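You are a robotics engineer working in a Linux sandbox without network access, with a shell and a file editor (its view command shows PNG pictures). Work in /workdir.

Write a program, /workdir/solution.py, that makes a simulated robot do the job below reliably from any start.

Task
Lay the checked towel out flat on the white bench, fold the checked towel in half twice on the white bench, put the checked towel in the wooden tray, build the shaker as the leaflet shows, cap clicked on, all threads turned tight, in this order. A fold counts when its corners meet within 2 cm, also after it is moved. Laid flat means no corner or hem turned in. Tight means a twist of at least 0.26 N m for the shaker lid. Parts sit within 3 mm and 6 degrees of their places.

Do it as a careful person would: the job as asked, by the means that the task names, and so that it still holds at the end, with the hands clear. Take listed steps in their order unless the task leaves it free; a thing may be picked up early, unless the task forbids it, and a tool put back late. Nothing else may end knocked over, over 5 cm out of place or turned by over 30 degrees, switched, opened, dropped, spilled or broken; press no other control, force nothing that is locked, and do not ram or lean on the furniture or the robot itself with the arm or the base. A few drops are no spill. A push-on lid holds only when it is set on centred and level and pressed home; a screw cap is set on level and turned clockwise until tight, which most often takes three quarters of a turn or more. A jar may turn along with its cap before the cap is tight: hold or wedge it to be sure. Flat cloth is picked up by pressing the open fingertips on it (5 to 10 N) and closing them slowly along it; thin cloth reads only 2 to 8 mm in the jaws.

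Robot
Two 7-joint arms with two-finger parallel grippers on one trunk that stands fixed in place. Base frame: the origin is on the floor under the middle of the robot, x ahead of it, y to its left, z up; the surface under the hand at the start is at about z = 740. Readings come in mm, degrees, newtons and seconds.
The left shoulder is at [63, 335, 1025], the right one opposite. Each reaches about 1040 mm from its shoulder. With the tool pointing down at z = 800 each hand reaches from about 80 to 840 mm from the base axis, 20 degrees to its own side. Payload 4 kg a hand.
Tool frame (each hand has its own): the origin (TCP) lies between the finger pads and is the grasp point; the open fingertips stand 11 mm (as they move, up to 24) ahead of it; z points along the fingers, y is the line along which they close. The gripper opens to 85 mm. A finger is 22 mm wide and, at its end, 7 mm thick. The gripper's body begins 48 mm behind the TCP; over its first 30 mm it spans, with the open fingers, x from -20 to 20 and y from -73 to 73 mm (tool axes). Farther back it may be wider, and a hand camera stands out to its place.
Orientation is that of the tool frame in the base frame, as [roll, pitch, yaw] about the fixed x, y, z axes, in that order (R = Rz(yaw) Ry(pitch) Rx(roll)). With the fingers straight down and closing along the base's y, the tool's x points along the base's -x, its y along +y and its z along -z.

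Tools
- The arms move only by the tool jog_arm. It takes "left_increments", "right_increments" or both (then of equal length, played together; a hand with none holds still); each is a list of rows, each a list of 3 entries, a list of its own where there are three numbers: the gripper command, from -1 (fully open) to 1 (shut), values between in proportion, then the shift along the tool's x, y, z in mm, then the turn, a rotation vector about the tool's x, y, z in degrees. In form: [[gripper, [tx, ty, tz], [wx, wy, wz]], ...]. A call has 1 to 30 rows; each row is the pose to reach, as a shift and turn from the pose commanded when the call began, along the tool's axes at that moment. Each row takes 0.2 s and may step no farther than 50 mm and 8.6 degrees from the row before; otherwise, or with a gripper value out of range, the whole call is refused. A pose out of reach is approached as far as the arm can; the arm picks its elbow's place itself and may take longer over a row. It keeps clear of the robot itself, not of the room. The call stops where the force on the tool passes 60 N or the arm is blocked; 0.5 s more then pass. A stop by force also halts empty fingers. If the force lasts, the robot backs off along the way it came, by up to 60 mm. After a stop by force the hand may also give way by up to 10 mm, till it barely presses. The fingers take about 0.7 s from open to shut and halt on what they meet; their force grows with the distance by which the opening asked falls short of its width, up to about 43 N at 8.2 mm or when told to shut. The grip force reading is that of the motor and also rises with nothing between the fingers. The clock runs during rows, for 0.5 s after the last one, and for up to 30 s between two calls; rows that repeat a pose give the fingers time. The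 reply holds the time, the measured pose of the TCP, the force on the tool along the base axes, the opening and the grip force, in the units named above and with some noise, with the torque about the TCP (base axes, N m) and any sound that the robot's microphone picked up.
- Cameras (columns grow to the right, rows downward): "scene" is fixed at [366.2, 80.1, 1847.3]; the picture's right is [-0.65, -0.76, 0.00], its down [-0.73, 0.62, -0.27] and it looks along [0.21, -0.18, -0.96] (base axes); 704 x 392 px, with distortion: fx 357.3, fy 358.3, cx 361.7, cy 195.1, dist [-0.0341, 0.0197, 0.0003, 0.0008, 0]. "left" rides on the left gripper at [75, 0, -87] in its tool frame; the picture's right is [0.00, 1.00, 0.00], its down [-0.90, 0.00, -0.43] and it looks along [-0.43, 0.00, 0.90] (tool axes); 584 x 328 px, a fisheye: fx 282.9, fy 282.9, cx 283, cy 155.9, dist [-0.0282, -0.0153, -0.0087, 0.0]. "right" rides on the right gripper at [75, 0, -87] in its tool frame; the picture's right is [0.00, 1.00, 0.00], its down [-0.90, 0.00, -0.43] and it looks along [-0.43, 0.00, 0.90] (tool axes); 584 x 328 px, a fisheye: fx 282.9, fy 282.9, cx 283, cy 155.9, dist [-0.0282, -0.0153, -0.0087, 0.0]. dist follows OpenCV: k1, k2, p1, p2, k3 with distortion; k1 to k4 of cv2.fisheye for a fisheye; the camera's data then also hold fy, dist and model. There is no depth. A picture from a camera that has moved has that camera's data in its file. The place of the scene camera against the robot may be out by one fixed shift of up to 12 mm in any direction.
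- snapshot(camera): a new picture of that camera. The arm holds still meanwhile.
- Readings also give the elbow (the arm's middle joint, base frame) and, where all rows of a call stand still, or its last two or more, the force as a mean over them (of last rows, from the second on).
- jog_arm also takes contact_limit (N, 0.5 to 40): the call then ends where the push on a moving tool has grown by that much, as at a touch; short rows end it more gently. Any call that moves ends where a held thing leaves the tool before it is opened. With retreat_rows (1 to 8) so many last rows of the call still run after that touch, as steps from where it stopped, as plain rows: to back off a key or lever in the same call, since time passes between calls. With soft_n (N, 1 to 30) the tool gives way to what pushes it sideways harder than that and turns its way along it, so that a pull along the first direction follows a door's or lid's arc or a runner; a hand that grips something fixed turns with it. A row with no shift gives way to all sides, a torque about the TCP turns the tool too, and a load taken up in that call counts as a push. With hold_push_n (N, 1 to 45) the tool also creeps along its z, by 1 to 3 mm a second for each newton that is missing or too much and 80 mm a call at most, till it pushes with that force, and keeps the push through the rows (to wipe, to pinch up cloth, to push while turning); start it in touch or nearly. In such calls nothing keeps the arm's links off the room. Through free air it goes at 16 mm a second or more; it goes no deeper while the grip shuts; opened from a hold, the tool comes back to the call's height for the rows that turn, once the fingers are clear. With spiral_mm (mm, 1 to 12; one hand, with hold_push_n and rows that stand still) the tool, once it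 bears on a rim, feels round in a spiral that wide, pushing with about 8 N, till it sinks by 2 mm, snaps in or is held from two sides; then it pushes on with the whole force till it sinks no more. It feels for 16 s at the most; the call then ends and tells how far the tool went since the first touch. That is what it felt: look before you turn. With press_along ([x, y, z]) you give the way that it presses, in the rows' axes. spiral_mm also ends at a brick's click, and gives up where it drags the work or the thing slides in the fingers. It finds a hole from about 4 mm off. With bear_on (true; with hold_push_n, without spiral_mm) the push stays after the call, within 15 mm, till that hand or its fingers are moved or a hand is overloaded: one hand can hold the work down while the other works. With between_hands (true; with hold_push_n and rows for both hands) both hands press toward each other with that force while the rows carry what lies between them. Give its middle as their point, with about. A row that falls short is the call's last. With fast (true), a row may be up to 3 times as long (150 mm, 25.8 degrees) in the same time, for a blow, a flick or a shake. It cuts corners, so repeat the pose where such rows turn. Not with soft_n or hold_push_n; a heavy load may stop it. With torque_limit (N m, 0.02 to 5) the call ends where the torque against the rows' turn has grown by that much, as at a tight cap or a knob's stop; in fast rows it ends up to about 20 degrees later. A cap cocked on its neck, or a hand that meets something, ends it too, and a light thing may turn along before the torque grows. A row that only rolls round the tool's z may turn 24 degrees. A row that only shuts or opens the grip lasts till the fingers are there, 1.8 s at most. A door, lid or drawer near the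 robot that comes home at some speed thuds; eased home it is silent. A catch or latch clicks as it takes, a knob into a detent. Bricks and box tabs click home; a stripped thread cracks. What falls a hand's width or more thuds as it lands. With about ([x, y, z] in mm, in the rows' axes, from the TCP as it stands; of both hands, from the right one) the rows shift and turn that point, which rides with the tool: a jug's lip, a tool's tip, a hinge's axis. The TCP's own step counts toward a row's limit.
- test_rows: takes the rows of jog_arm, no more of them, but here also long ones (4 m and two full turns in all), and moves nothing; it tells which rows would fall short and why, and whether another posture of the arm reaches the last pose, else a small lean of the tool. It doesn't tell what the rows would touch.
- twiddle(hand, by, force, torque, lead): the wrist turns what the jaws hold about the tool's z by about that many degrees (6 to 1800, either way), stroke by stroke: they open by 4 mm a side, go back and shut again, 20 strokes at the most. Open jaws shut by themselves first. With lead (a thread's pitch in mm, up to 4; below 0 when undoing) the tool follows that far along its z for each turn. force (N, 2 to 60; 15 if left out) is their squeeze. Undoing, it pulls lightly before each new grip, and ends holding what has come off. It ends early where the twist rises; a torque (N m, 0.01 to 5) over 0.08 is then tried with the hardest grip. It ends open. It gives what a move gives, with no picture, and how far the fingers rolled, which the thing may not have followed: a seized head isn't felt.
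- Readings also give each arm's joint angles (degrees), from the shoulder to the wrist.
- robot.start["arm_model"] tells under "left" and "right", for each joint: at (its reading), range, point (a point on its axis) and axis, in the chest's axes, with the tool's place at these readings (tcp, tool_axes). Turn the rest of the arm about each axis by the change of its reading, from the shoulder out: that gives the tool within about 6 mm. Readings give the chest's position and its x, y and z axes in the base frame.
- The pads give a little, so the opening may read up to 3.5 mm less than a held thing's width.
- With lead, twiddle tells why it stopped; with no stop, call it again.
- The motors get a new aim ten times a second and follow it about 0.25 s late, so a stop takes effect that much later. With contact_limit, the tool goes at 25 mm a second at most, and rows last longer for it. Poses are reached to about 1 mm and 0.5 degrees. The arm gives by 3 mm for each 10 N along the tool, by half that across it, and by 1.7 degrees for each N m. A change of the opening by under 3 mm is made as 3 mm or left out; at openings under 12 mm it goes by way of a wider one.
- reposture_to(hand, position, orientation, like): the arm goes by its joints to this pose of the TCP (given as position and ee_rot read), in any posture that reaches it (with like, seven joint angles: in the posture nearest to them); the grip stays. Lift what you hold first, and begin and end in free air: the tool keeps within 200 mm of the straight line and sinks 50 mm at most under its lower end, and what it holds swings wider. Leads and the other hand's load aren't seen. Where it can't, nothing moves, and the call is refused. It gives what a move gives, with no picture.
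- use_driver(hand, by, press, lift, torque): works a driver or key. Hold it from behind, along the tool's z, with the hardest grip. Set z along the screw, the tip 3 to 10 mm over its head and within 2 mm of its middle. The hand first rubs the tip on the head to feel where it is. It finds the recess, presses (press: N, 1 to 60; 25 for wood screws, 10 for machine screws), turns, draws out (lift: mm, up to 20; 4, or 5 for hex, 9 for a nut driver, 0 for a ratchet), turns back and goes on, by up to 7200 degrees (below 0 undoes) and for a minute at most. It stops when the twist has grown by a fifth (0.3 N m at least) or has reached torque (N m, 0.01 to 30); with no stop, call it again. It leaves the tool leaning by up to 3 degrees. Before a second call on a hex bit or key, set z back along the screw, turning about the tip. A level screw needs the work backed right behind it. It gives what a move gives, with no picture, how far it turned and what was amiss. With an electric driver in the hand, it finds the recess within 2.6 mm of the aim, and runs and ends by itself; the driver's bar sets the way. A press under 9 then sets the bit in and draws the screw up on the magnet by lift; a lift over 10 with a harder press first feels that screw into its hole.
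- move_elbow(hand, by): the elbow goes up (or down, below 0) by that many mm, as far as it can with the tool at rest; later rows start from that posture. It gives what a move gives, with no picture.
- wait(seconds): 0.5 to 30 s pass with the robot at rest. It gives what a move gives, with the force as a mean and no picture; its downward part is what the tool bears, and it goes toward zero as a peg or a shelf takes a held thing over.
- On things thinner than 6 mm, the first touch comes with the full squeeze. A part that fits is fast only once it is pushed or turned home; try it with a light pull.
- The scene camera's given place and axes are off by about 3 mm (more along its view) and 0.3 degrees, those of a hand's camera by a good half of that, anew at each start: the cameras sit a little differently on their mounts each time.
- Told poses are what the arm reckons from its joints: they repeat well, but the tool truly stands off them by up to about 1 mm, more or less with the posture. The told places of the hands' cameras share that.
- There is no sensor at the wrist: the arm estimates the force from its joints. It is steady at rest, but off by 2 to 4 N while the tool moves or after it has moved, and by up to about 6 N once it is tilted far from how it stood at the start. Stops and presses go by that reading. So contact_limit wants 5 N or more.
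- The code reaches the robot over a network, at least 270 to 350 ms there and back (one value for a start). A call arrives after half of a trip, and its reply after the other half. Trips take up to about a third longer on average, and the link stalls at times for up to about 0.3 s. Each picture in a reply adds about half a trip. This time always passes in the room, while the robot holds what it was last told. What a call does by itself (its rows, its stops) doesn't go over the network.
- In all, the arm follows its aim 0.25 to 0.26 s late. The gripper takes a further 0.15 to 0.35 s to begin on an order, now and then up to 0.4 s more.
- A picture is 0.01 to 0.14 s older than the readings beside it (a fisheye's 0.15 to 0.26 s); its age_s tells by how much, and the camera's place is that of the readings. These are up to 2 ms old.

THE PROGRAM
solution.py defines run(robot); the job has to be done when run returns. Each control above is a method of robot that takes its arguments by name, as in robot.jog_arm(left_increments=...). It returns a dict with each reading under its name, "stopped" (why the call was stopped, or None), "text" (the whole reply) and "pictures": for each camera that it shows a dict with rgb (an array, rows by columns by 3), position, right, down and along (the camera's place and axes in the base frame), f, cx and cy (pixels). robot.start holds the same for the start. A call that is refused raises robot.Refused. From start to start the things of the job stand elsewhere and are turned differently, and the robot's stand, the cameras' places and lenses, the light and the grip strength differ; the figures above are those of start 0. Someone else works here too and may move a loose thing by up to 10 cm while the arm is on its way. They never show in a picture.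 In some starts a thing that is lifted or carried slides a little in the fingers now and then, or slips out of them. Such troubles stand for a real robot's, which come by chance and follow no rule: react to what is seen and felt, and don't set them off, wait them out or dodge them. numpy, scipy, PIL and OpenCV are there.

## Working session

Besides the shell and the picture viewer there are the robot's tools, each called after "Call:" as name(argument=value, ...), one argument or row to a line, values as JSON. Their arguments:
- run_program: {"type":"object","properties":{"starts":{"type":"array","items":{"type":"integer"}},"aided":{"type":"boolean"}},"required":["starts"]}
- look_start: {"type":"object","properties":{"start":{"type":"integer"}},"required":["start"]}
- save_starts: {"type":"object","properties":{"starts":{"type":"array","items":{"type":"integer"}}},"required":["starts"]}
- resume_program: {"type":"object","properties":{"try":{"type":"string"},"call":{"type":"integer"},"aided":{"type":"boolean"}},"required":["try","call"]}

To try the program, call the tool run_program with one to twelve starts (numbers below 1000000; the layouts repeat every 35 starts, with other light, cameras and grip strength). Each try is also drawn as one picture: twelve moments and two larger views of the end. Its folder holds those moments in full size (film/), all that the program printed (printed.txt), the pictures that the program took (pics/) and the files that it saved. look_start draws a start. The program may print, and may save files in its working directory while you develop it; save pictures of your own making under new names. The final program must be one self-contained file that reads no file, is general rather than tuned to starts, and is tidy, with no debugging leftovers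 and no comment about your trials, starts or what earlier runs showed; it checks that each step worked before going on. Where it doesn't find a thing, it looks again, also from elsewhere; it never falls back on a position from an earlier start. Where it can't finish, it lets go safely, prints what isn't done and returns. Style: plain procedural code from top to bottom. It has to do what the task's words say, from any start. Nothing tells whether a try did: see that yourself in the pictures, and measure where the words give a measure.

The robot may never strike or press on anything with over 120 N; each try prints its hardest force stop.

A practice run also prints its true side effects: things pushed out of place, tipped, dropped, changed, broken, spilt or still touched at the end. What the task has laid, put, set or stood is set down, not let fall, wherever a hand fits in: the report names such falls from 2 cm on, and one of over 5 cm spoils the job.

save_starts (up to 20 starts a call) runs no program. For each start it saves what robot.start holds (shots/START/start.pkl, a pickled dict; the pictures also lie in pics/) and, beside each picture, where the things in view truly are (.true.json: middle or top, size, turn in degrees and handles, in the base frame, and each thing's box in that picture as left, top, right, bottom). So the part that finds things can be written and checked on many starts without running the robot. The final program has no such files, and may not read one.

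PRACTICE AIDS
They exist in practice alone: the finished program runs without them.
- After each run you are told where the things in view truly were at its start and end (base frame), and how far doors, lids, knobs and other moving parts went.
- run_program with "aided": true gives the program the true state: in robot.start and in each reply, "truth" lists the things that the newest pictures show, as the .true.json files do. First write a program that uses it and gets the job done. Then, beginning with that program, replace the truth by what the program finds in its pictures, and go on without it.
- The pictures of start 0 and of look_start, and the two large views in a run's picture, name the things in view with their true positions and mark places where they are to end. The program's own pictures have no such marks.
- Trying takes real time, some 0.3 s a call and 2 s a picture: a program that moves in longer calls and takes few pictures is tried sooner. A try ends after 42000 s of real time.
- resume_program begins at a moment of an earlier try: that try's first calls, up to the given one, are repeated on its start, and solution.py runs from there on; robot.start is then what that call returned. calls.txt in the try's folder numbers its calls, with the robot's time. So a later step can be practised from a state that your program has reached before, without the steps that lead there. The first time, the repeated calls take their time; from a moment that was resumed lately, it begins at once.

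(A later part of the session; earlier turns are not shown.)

```bash
cd /workdir && sed -n 1,567p src/d_shaker.py | grep -v "#dev" | head -440
```

```text
# ---------------------------------------------------------------- the shaker's parts

# Width in the jaws, opening to come down with, radius; over the part's foot: where the fingertips meet something, where they hold.
PARTS = {"strainer": (9.3, 24, 27, 22, 24), "ball": (39, 60, 21, 0, 5), "ring": (60, 80, 32, 0, 1.5),
         "lid": (60.5, 80, 32, 0, 5), "cap": (26.7, 48, 15, 0, 6)}
# Height of a part's foot over the bench when it has been set on, how much more means that it stands on a rim, spirals to try then.
SEATS = {"strainer": (129, 14, (5, 8)), "ring": (124.5, 14, ()), "lid": (143, 3, (5,)), "cap": (157.5, 4, (5, 8))}
RIM = 151  # height of the bottle's mouth
# Where the right hand looks over the parts: ahead of the bench's edge, to the left of the towel's middle, pitch.
LOOKOUTS = ((160, -223, 0), (290, -263, -20), (130, -70, 0), (320, -90, -10), (90, -330, 0))

loose = {}  # the parts still to be put in, and where they were last seen
misses = {}  # how often a part would not go on


def open_bench(name):
    """A test for the points where this part may lie."""
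    taken = [(loose["strainer"], 35)] if name == "ball" and loose.get("strainer") is not None else []
    if scene.get("held"):
        taken += [(scene["work"] + [0, y], radius) for y, radius in ((0, 45), (70, 80), (150, 90))]
    taken += [(p, 22) for p in scene["outline"][::60]]
    rim = tray_rim(-50, 600)

    def test(points):
        x, y = points[..., 0], points[..., 1]
        far = np.maximum(scene["foot"](y) + 10, scene["edge"] + 410) if name in PARTS else scene["edge"] + 450
        good = (x > scene["edge"] - 5) & (x < far) & (y < rim - 10)
        for (a, b), radius in taken:
            good &= (x - a) ** 2 + (y - b) ** 2 > radius ** 2
        return good
    return test


def note_parts(pics):
    centre = np.array([scene["edge"] + 215, scene["middle"][1] - 170])
    for name in loose:
        test = open_bench(name)
        place, score = max((spot(pic, name, centre, 330, allowed=test) for pic in pics), key=lambda found: found[1])
        loose[name] = place if score >= 1 else None
    if not scene.get("held"):
        scene["bottle"] = bottle_pose(pics, centre, 330, open_bench("bottle"))


def fly(p, yaw=0, tilt=UPRIGHT):
    """Takes the empty right hand to a place, over the top of everything."""
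    r = lean("right", p, yaw, tilt)
    if np.linalg.norm((p - pos("right"))[:2]) > 130 or np.linalg.norm(turn_vector(r @ rot("right").T)) > 25:
        if pos("right")[2] < TOP + 215:
            move("right", np.r_[pos("right")[:2], TOP + 230])
        above = np.r_[p[:2], max(p[2], TOP + 230)]
        swing("right", above, lean("right", above, yaw, tilt))
    move("right", p, r, 85)


def survey(wanted=None):
    """Looks over the parts from two places, and from more as long as the wanted one is not seen."""
    pics = []
    for x, y, pitch in LOOKOUTS:
        fly(np.array([scene["edge"] + x, scene["middle"][1] + y, TOP + 270]), 0, (0, pitch, 0))
        pics.append(snap("right"))
        if len(pics) >= 2:
            note_parts(pics)
            if wanted is None or dict(loose, bottle=scene["bottle"])[wanted] is not None:
                return pics
    raise Trouble(f"the {wanted} was not found")


def locate(name):
    """Looks at a part from right above it, and gives that picture."""
    for _ in range(6):
        if loose[name] is None:
            survey(name)
        guess = loose[name]
        if scene.get("held") and np.linalg.norm(guess - scene["work"]) < 110:
            step_aside(guess)
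        fly(np.r_[guess, TOP + 190])
        pic = snap("right")
        place, score = spot(pic, name, guess, 110, allowed=open_bench(name))
        loose[name] = place - scene["bias"] if score >= 1 else None
        if score >= 1 and np.linalg.norm(place - guess) < 25:
            return pic
    raise Trouble(f"the {name} was not found")


def obstacles(*but):
    """What stands about on the bench, as (place, radius, top)."""
    things = [(place, PARTS[name][2] + 22 * (name == "ring"), TOP + 48) for name, place in loose.items() if place is not None and name not in but]
    if scene["bottle"] and "bottle" not in but:
        middle, tilt, _ = scene["bottle"]
        things.append((middle[:2], 34 if tilt < 20 else 80, TOP + 174))
    return things


def lowest(place, r, drop, things):
    """The lowest height at which the right hand, with a load that reaches down by drop, clears everything here."""
    outline = ((place, 48, -drop), (place, 78, 30), (place + 75 * r[:2, 0], 38, 55))
    return max([TOP + 21 + drop] + [top + 10 - under for centre, radius, top in things for p, reach, under in outline
                                    if np.linalg.norm(p - centre) < radius + reach])


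def free_yaw(centre, opening, things, tried):
    """The least turn of the hand, away from those tried, at which its fingers, and beside the bottle its body, have room."""
    def room(yaw):
        ahead, across = heading(yaw)[:2], heading(yaw + 90)[:2]
        fingers = [(centre + side * across * (opening / 2 + s), 12) for side in (1, -1) for s in (0, 12)]
        body = [(centre + side * across * 55, 22) for side in (1, -1)] + [(centre + 75 * ahead, 35)]
        return min([6] + [np.linalg.norm(p - place) - radius - reach for place, radius, top in things
                          for p, reach in fingers + body * (top > TOP + 60)])
    return max(range(-90, 91, 10), key=lambda yaw: room(yaw) - abs(yaw) / 30 - sum(9 * heading(yaw - t)[0] ** 16 for t in tried))


def grasp(name):
    """Feels for the surface beside a part and takes the part. Gives the TCP's place as seen from the middle of its foot."""
    width, opening, _, met, held = PARTS[name]
    tried = []
    for _ in range(6):
        pic, centre, things = locate(name), loose[name], obstacles(name, "ring" if name == "ball" else None)
        loop = [(centre + 44 * heading(loop_heading(pic, centre, TOP + 12))[:2], 24, TOP)] if name == "ring" else []
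        scene["tilt"], az = cap_pose(pic, centre + scene["bias"]) if name == "cap" else (0, 0)
        yaw = az if scene["tilt"] == 90 else free_yaw(centre, opening, things + loop, tried)
        r = lean("right", np.r_[centre, TOP + 70], yaw)
        place, reach = centre - 10 * r[:2, 2], tip_reach(opening)
        if abs(yaw) > 25:
            swing("right", np.r_[place, TOP + 200], r)
        move("right", np.r_[place, max(TOP + 58 + reach, lowest(place, r, reach, things))], r, opening)
        touched = sink("right", TOP - 7 + met + reach)
        level = pos("right")[2] - reach - met
        if touched and level < TOP + (19 if name == "ball" else 12):
            play({"right": [(np.r_[place, level + held + tip_reach(width)], r, opening)] * 2})
            jaws("right", 0)
            if holds(name):
                return pos("right") - np.r_[centre, level - 20 * by_wall(name)]
            jaws("right", opening)
        tried.append(yaw)
        move("right", np.r_[place, TOP + 190])
    raise Trouble(f"the {name} could not be picked up")


def by_wall(name):
    """Whether one finger has gone inside the ring, as it does where the ring lies askew. The ring then hangs lower."""
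    return name == "ring" and 3 < gap("right") < 8


def holds(name):
    width, slack = (60, 6) if name == "bottle" else (PARTS[name][0], 9 if name == "ball" else 4.5)
    return abs(gap("right") - width) < slack or by_wall(name)


def bring(name, grip, place):
    """Carries a part low over the bench to above this place. Tells whether it is still in the fingers."""
    start, r, things = pos("right")[:2], rot("right"), obstacles(name)
    stops = np.linspace(start, place + grip[:2], 2 + int(np.linalg.norm(place + grip[:2] - start) / 22))
    heights = [lowest(p, r, grip[2], things) for p in stops]
    way = [np.r_[p, max(heights[max(k - 1, 0):k + 3])] for k, p in enumerate(stops)] + [np.r_[stops[-1], heights[-1]]] * 2
    way[0][2] = max(way[0][2], pos("right")[2])
    play({"right": [(p, r, 0) for p in way]})
    if holds(name):
        return True
    if name in loose:
        loose[name] = pos("right")[:2] if pos("right")[2] - grip[2] < TOP + 70 else None
    rise()
    return False


def rise(z=TOP + 230):
    move("right", np.r_[pos("right")[:2], max(z, pos("right")[2])], step=30)


def set_down(name, grip, place):
    if bring(name, grip, place):
        sink("right", TOP + 10)
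        jaws("right", PARTS[name][1])
        loose[name] = place
        rise(TOP + 190)


def free_place(pics, near):
    """An even, empty place among the parts."""
    points = grid((scene["edge"] + 200, scene["middle"][1] - 265), 190, TOP + 4, 2.0)
    steps = [np.hypot(*np.gradient(cv2.GaussianBlur(np.log(sample(pic, points)[..., 0] + 0.1), (7, 7), 0))) for pic in pics]
    seen = np.isfinite(steps)
    even = seen.any(0) & (np.where(seen, steps, 0).sum(0) < 0.025 * seen.sum(0))
    room = np.minimum(2 * cv2.distanceTransform(np.uint8(even), cv2.DIST_L2, 3), 42)
    for place, radius, _ in obstacles():
        room += np.minimum(np.linalg.norm(points[..., :2] - place, axis=-1) - radius - 50, 0)
    inside = (abs(points[..., 0] - scene["edge"] - 250) < 125) & (abs(points[..., 1] - points[..., 1].mean()) < 55)
    score = np.where(inside, room - np.linalg.norm(points[..., :2] - near, axis=-1) / 60, -999)
    return points[np.unravel_index(score.argmax(), score.shape)][:2]


def make_room(pics):
    """Moves the parts that lie where the towel is to be spread. Tells whether the hand went over to them."""
    def in_the_way():
        return [name for name, place in loose.items() if place is not None and place[1] > scene["middle"][1] - WIDE / 2 - 28]
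    note_parts(pics)
    if not in_the_way():
        return False
    move("left", pos("left") + [0, 100, 0])
    pics = survey()
    for _ in range(4):
        for name in in_the_way():
            place = free_place(pics, loose[name])
            set_down(name, grasp(name), place)
    rise()
    return True


# ---------------------------------------------------------------- the bottle

def locate_bottle():
    for _ in range(6):
        if scene["bottle"] is None:
            survey("bottle")
        guess = scene["bottle"][0][:2]
        fly(np.r_[guess, TOP + 250])
        scene["bottle"] = bottle_pose([snap("right")], guess, 180, open_bench("bottle"))
        if scene["bottle"] and np.linalg.norm(scene["bottle"][0][:2] - guess) < 30:
            return scene["bottle"]
    raise Trouble("the bottle was not found")


def raise_bottle(middle, tilt, az):
    """Stands a toppled bottle up. Where the hand can't get at it for that, it lays it nearer, with its mouth ahead."""
    p, yaw = middle + 12 * bottle_axis(tilt, az), float(np.clip(az, -160, 170))
    for pitch in np.arange(tilt - (58 if abs(az) < 60 else 90), -41, -1):
        r = turn(UP * yaw) @ turn([0, pitch, 0]) @ down(0)
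        if wrist_span("right", p, r) < 716:
            break
    slant, (x, y) = tilt - pitch, scene["work"]
    swing("right", p - 70 * r[:, 2] + 70 * UP, r)
    move("right", p - 70 * r[:, 2], r, 85)
    move("right", p - 2 * r[:, 2], step=15, contact_limit=12)
    jaws("right", 0)
    if slant < 76:
        place, height, r = np.array([max(x + 60, 560), y]), 87, turn(UP * -10) @ turn([0, -slant, 0]) @ down(0)
    else:
        place, height, r = np.array([min(x, 520), y - 20]), 31, turn([0, 90 - slant, 0]) @ down(0)
    if holds("bottle"):
        move("right", p + [-25, 0, 90], step=20)
    if holds("bottle"):
        swing("right", np.r_[place, TOP + 160], r)
    if holds("bottle"):
        move("right", np.r_[place, TOP + height + 16], step=20)
        sink("right", TOP + height - 12)
    scene["bottle"] = (pos("right"), 0, 0)
    jaws("right", 85)
    move("right", pos("right") - 60 * rot("right")[:, 2] + 10 * UP, step=20)
    rise(TOP + 260)


def shift_bottle(centre):
    """Carries the standing bottle to the work place. Tells whether it got there."""
    r = lean("right", np.r_[centre, TOP + 185], 0)
    move("right", np.r_[centre, TOP + 185], r)
    if not move("right", np.r_[centre, TOP + 118], step=15, contact_limit=10):
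        jaws("right", 0)
    there = holds("bottle") and bring("bottle", np.array([0, 0, 118]), scene["work"]) and sink("right", TOP + 100)
    scene["bottle"] = (pos("right"), 0, 0)
    jaws("right", 85)
    rise(TOP + 250)
    return there


def hold_bottle():
    """The left hand takes the bottle from the side. Tells whether it has it."""
    r = turn(heading(-175) * 60) @ down(95)
    p = np.r_[scene["work"] - 6 * heading(-85)[:2], TOP + 63]
    swing("left", np.r_[scene["work"] + [0, 190], TOP + 190], r)
    move("left", p - 80 * r[:, 2], r, 85)
    move("left", p, step=15)
    jaws("left", 0)
    scene["held"] = abs(gap("left") - 59) < 6
    scene["mouth"] = rot("left").T @ (np.r_[scene["work"], TOP + RIM] - pos("left"))
    if not scene["held"]:
        release_bottle()
    return scene["held"]


def follow_bottle():
    """The left arm gives way when the bottle is pushed, so the place of the bottle's mouth is reckoned from that hand."""
    scene["work"] = (pos("left") + rot("left") @ scene["mouth"])[:2]
    scene["bottle"] = (np.r_[scene["work"], TOP + 75], 0, 0)
    return scene["work"]


def step_aside(place):
    """The left hand carries the bottle away from a part that has come to lie beside it."""
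    x = scene["work"][0]
    choices = np.clip([place[0] - 135, place[0] + 135], max(scene["edge"] + 70, 380), min(scene["edge"] + 340, 670))
    shift = max(choices, key=lambda to: min(abs(to - place[0]), 120) + 30 * ((to - place[0]) * (x - place[0]) > 0)) - x
    rise()
    play({"left": [here("left", 0, (shift * s, 0, z)) for s, z in ((0, 6), (0.25, 8), (0.5, 8), (0.75, 8), (1, 8), (1, 4), (1, 0), (1, 0))]})
    follow_bottle()


def release_bottle():
    jaws("left", 85)
    move("left", pos("left") - 110 * rot("left")[:, 2])
    move("left", pos("left") + [0, 90, 70])


def stand_bottle():
    scene.update(outline=np.empty((0, 2)), bottle=None)
    scene["work"] = np.array([min(scene["edge"] + 250, 580), min(scene["middle"][1] - 3, tray_rim(100, 400) - 170)])
    clear = np.r_[scene["work"] + [0, 380], TOP + 260]
    move("left", clear, lean("left", clear, -90), 85)
    placed = False
    for attempt in range(10):
        middle, tilt, az = locate_bottle()
        if tilt > 20:
            raise_bottle(middle, tilt, az)
            placed = False
        elif not placed or (abs(middle[:2] - scene["work"] - [2, 1]) > [8, 4 + attempt / 2]).any():
            placed = shift_bottle(middle[:2])
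        elif hold_bottle():
            follow_bottle()
            return
    raise Trouble("the bottle could not be stood up and held")


# ---------------------------------------------------------------- building the shaker

def side_place():
    """A clear place beside the bottle."""
    x, y = scene["work"] + [110, -95]
    return np.array([min(max(x, 640), scene["foot"](y) - 80), y])


def tip_over(grip):
    """Sets the toppled cap down with the end that was under the camera turned up. A few such quarter turns stand it upright."""
    place, r = side_place(), turn(25 * UP) @ turn([0, -68, 0]) @ down(0)
    if bring("cap", grip, place):
        p = np.r_[place, TOP + 70] - 16 * r[:, 2]
        rise(p[2])
        swing("right", p, r)
        sink("right", TOP + 12)
        jaws("right", 48)
        move("right", pos("right") - 40 * r[:, 2] + 20 * UP, step=15)
        loose["cap"] = place
        rise()


def hook_on(grip, aside):
    """Dips one side of the ring or lid down beside the neck, draws that side against the neck and levels it there."""
    r = rot("right")

    def pose(offset, z, tilt):
        slant = turn([0, tilt, 0]) @ turn(UP * -bearing(r[:, 0]))
        return np.r_[scene["work"] + aside + [offset, 0], TOP + RIM + z] + slant @ grip, slant @ r, 0
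    dip = [(4, z, 12) for z in (20, 20, 12, 6, 3, 1.5, 1.5)] + [(offset, 1.5, 12) for offset in (2, 0, -1.5, -2.5, -2.5)]
    play({"right": [pose(*step) for step in dip + [(-2.5, 0, 8), (-2.5, -1.5, 4), (-2.5, -3, 0), (-1, -4, 0), (0, -4, 0)]]})


def seat(name, grip):
    """Lowers the held part on to the bottle, feeling round for its place if it bears on a rim. Tells whether it went in."""
    height, slack, spirals = SEATS[name]
    if name in ("ring", "lid"):
        hook_on(grip, ((0, 0), (1, 1.5), (1, -1.5), (-2, 0), (3, 0), (0, 3), (0, -3))[misses[name] % 7])
    for spiral in (*spirals, 0):
        sink("right", TOP + height + grip[2] - 6)
        proud = pos("right")[2] - grip[2] - TOP - height
        if proud < slack:
            return proud > -5 and holds(name) and not by_wall(name)
        if spiral and holds(name):
            bear({"right": [here("right", 0)] * 3}, 10, spiral_mm=spiral, press_along=downward("right"))
    return False


def take_again(name, grip):
    """Feels for a part that has left the fingers over the bottle and may lie on it. Whatever else they have met, they let be."""
    jaws("right", PARTS[name][1])
    sink("right", TOP + SEATS[name][0] + grip[2] + 2)
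    jaws("right", 0)
    if not holds(name):
        jaws("right", PARTS[name][1])


def fit(name, finish):
    """Fetches a part, brings it over the bottle and finishes it there. What may be askew is first set level on the bench."""
    misses[name] = 0
    for _ in range(9):
        grip = grasp(name)
        squeeze = now["reply"]["right_finger_force"]
        if scene["tilt"]:
            tip_over(grip)
        elif by_wall(name) or name in ("lid", "cap") and np.linalg.norm(loose[name] - side_place()) > 20:
            set_down(name, grip, side_place())
        elif bring(name, grip, follow_bottle()):
            if now["reply"]["right_finger_force"] > 0.8 * squeeze and finish(name, grip):
                del loose[name]
                rise()
                return
            misses[name] += 1
            if name in SEATS and not holds(name):
                take_again(name, grip)
            rise(TOP + 190 + grip[2])
            set_down(name, grip, side_place())
    raise Trouble(f"the {name} could not be put on")


def drop_in(name, grip):
    if sink("right", TOP + 147 + grip[2], 8):
        return False
    jaws("right", 52)
    return True


def set_on(name, grip):
    if not seat(name, grip):
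        return False
    jaws("right", PARTS[name][1] - 8)
    return True


def twist(by, **options):
    """Turns the lid stroke by stroke. Gives how far the fingers rolled, and whether the twist rose."""
    stopped = call("twiddle", hand="right", by=by, force=20, lead=math.copysign(3.5, by), **options)
    now["right"] = gap("right")
    return abs(float(re.search(r"fingers rolled: (\S+)", now["reply"]["text"])[1])), "torque" in stopped


def screw_on(name, grip):
    if not seat(name, grip):
        return False
    seated, total = pos("right"), 0
    for _ in range(2):
        rolled_by, tight = twist(1080, torque=0.42)
        total += rolled_by
        if tight:
            break
        move("right", seated)
    if tight and total > 250:
        jaws("right", 76)
        return True
    twist(-total - 180 if tight else -180)
    jaws("right", 0)
    return False
```

Call:
run_program(
  starts=[1188,1182],
  aided=true,
)

```text
start 1188: the program ran to its end; ended at 727 s after 337 calls; force stops 0; side effects: none; picture: runs/063_start1188/film.png
truly, at the start (base frame, mm): checked towel middle [604.0, -220.0, 743.0], its own corners [[397.0, -57.0, 744.0], [636.0, -229.0, 743.0], [773.0, -398.0, 741.0], [538.0, -203.0, 742.0]], 57% lying open; white bench top [730.0, 110.0, 740.0], turned -90.0 degrees; linen tray top [586.0, 129.0, 746.0], turned -101.0 degrees; shaker bottle middle [791.0, -436.0, 800.0], turned 98.0 degrees; wire mixing ball middle [470.0, -418.0, 768.0], turned -90.0 degrees; strainer middle [560.0, -418.0, 767.0], turned -90.0 degrees; carry ring middle [604.0, -504.0, 752.0], turned -3.0 degrees; shaker lid middle [455.0, -548.0, 766.0], turned 99.0 degrees; spout cap middle [744.0, -534.0, 750.0], turned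 -38.0 degrees; wooden tray middle [586.0, 129.0, 752.0], turned -101.0 degrees; pink t-shirt middle [571.0, 383.0, 773.0], its own corners (two of the hem, then the upper outer ends) [[566.0, 385.0, 768.0], [570.0, 357.0, 741.0], [589.0, 432.0, 741.0], [615.0, 284.0, 741.0]], the middle of its top edge [643.0, 373.0, 742.0], 18% lying open
truly, at the end (base frame, mm): checked towel middle [553.0, 114.0, 750.0], its own corners [[432.0, 75.0, 755.0], [430.0, 65.0, 747.0], [432.0, 66.0, 749.0], [433.0, 65.0, 750.0]], 27% lying open; white bench top [730.0, 110.0, 740.0], turned -90.0 degrees; linen tray top [552.0, 125.0, 746.0], turned -97.0 degrees; shaker bottle middle [533.0, -201.0, 815.0], turned 111.0 degrees; strainer middle [533.0, -201.0, 887.0], turned -82.0 degrees; carry ring middle [545.0, -197.0, 868.0], turned -69.0 degrees; shaker lid middle [495.0, -21.0, 760.0], turned -35.0 degrees; spout cap middle [744.0, -534.0, 750.0], turned -38.0 degrees; wooden tray middle [552.0, 125.0, 752.0], turned -97.0 degrees; grey draining board middle [556.0, -460.0, 746.0], turned -90.0 degrees; shaker leaflet middle [946.0, -313.0, 873.0], turned -92.0 degrees
EXC <run_path>.Trouble: the lid was not found

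start 1182: the program ran to its end; ended at 607 s after 236 calls; force stops 0; side effects: none; picture: runs/063_start1182/film.png
truly, at the start (base frame, mm): checked towel middle [604.0, -70.0, 743.0], its own corners [[397.0, 93.0, 744.0], [636.0, -79.0, 743.0], [773.0, -248.0, 741.0], [538.0, -53.0, 742.0]], 57% lying open; white bench top [730.0, 260.0, 740.0], turned -90.0 degrees; linen tray top [641.0, 288.0, 746.0], turned -82.0 degrees; shaker bottle middle [646.0, -350.0, 823.0], turned -88.0 degrees; wire mixing ball middle [464.0, -275.0, 768.0], turned -88.0 degrees; strainer middle [554.0, -272.0, 767.0], turned -88.0 degrees; carry ring middle [555.0, -356.0, 752.0], turned -88.0 degrees; shaker lid middle [404.0, -349.0, 764.0], turned 65.0 degrees; spout cap middle [828.0, -359.0, 750.0], turned -16.0 degrees; grey draining board middle [555.0, -314.0, 746.0], turned -88.0 degrees
truly, at the end (base frame, mm): checked towel middle [645.0, 273.0, 750.0], its own corners [[528.0, 208.0, 754.0], [539.0, 200.0, 747.0], [541.0, 199.0, 749.0], [540.0, 198.0, 750.0]], 28% lying open; white bench top [730.0, 260.0, 740.0], turned -90.0 degrees; linen tray top [641.0, 288.0, 746.0], turned -82.0 degrees; shaker bottle middle [581.0, -50.0, 815.0], turned -88.0 degrees; carry ring middle [595.0, -51.0, 868.0], turned -90.0 degrees; shaker lid middle [581.0, -50.0, 893.0], turned 63.0 degrees; spout cap middle [581.0, -50.0, 906.0], turned -16.0 degrees; wooden tray middle [641.0, 288.0, 752.0], turned -82.0 degrees; grey draining board middle [555.0, -315.0, 746.0], turned -88.0 degrees; shaker leaflet middle [946.0, -88.0, 873.0], turned -92.0 degrees; pink t-shirt middle [571.0, 533.0, 773.0], its own corners (two of the hem, then the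 upper outer ends) [[566.0, 534.0, 768.0], [570.0, 507.0, 741.0], [589.0, 582.0, 741.0], [615.0, 434.0, 741.0]], the middle of its top edge [643.0, 523.0, 742.0], 18% lying open
```

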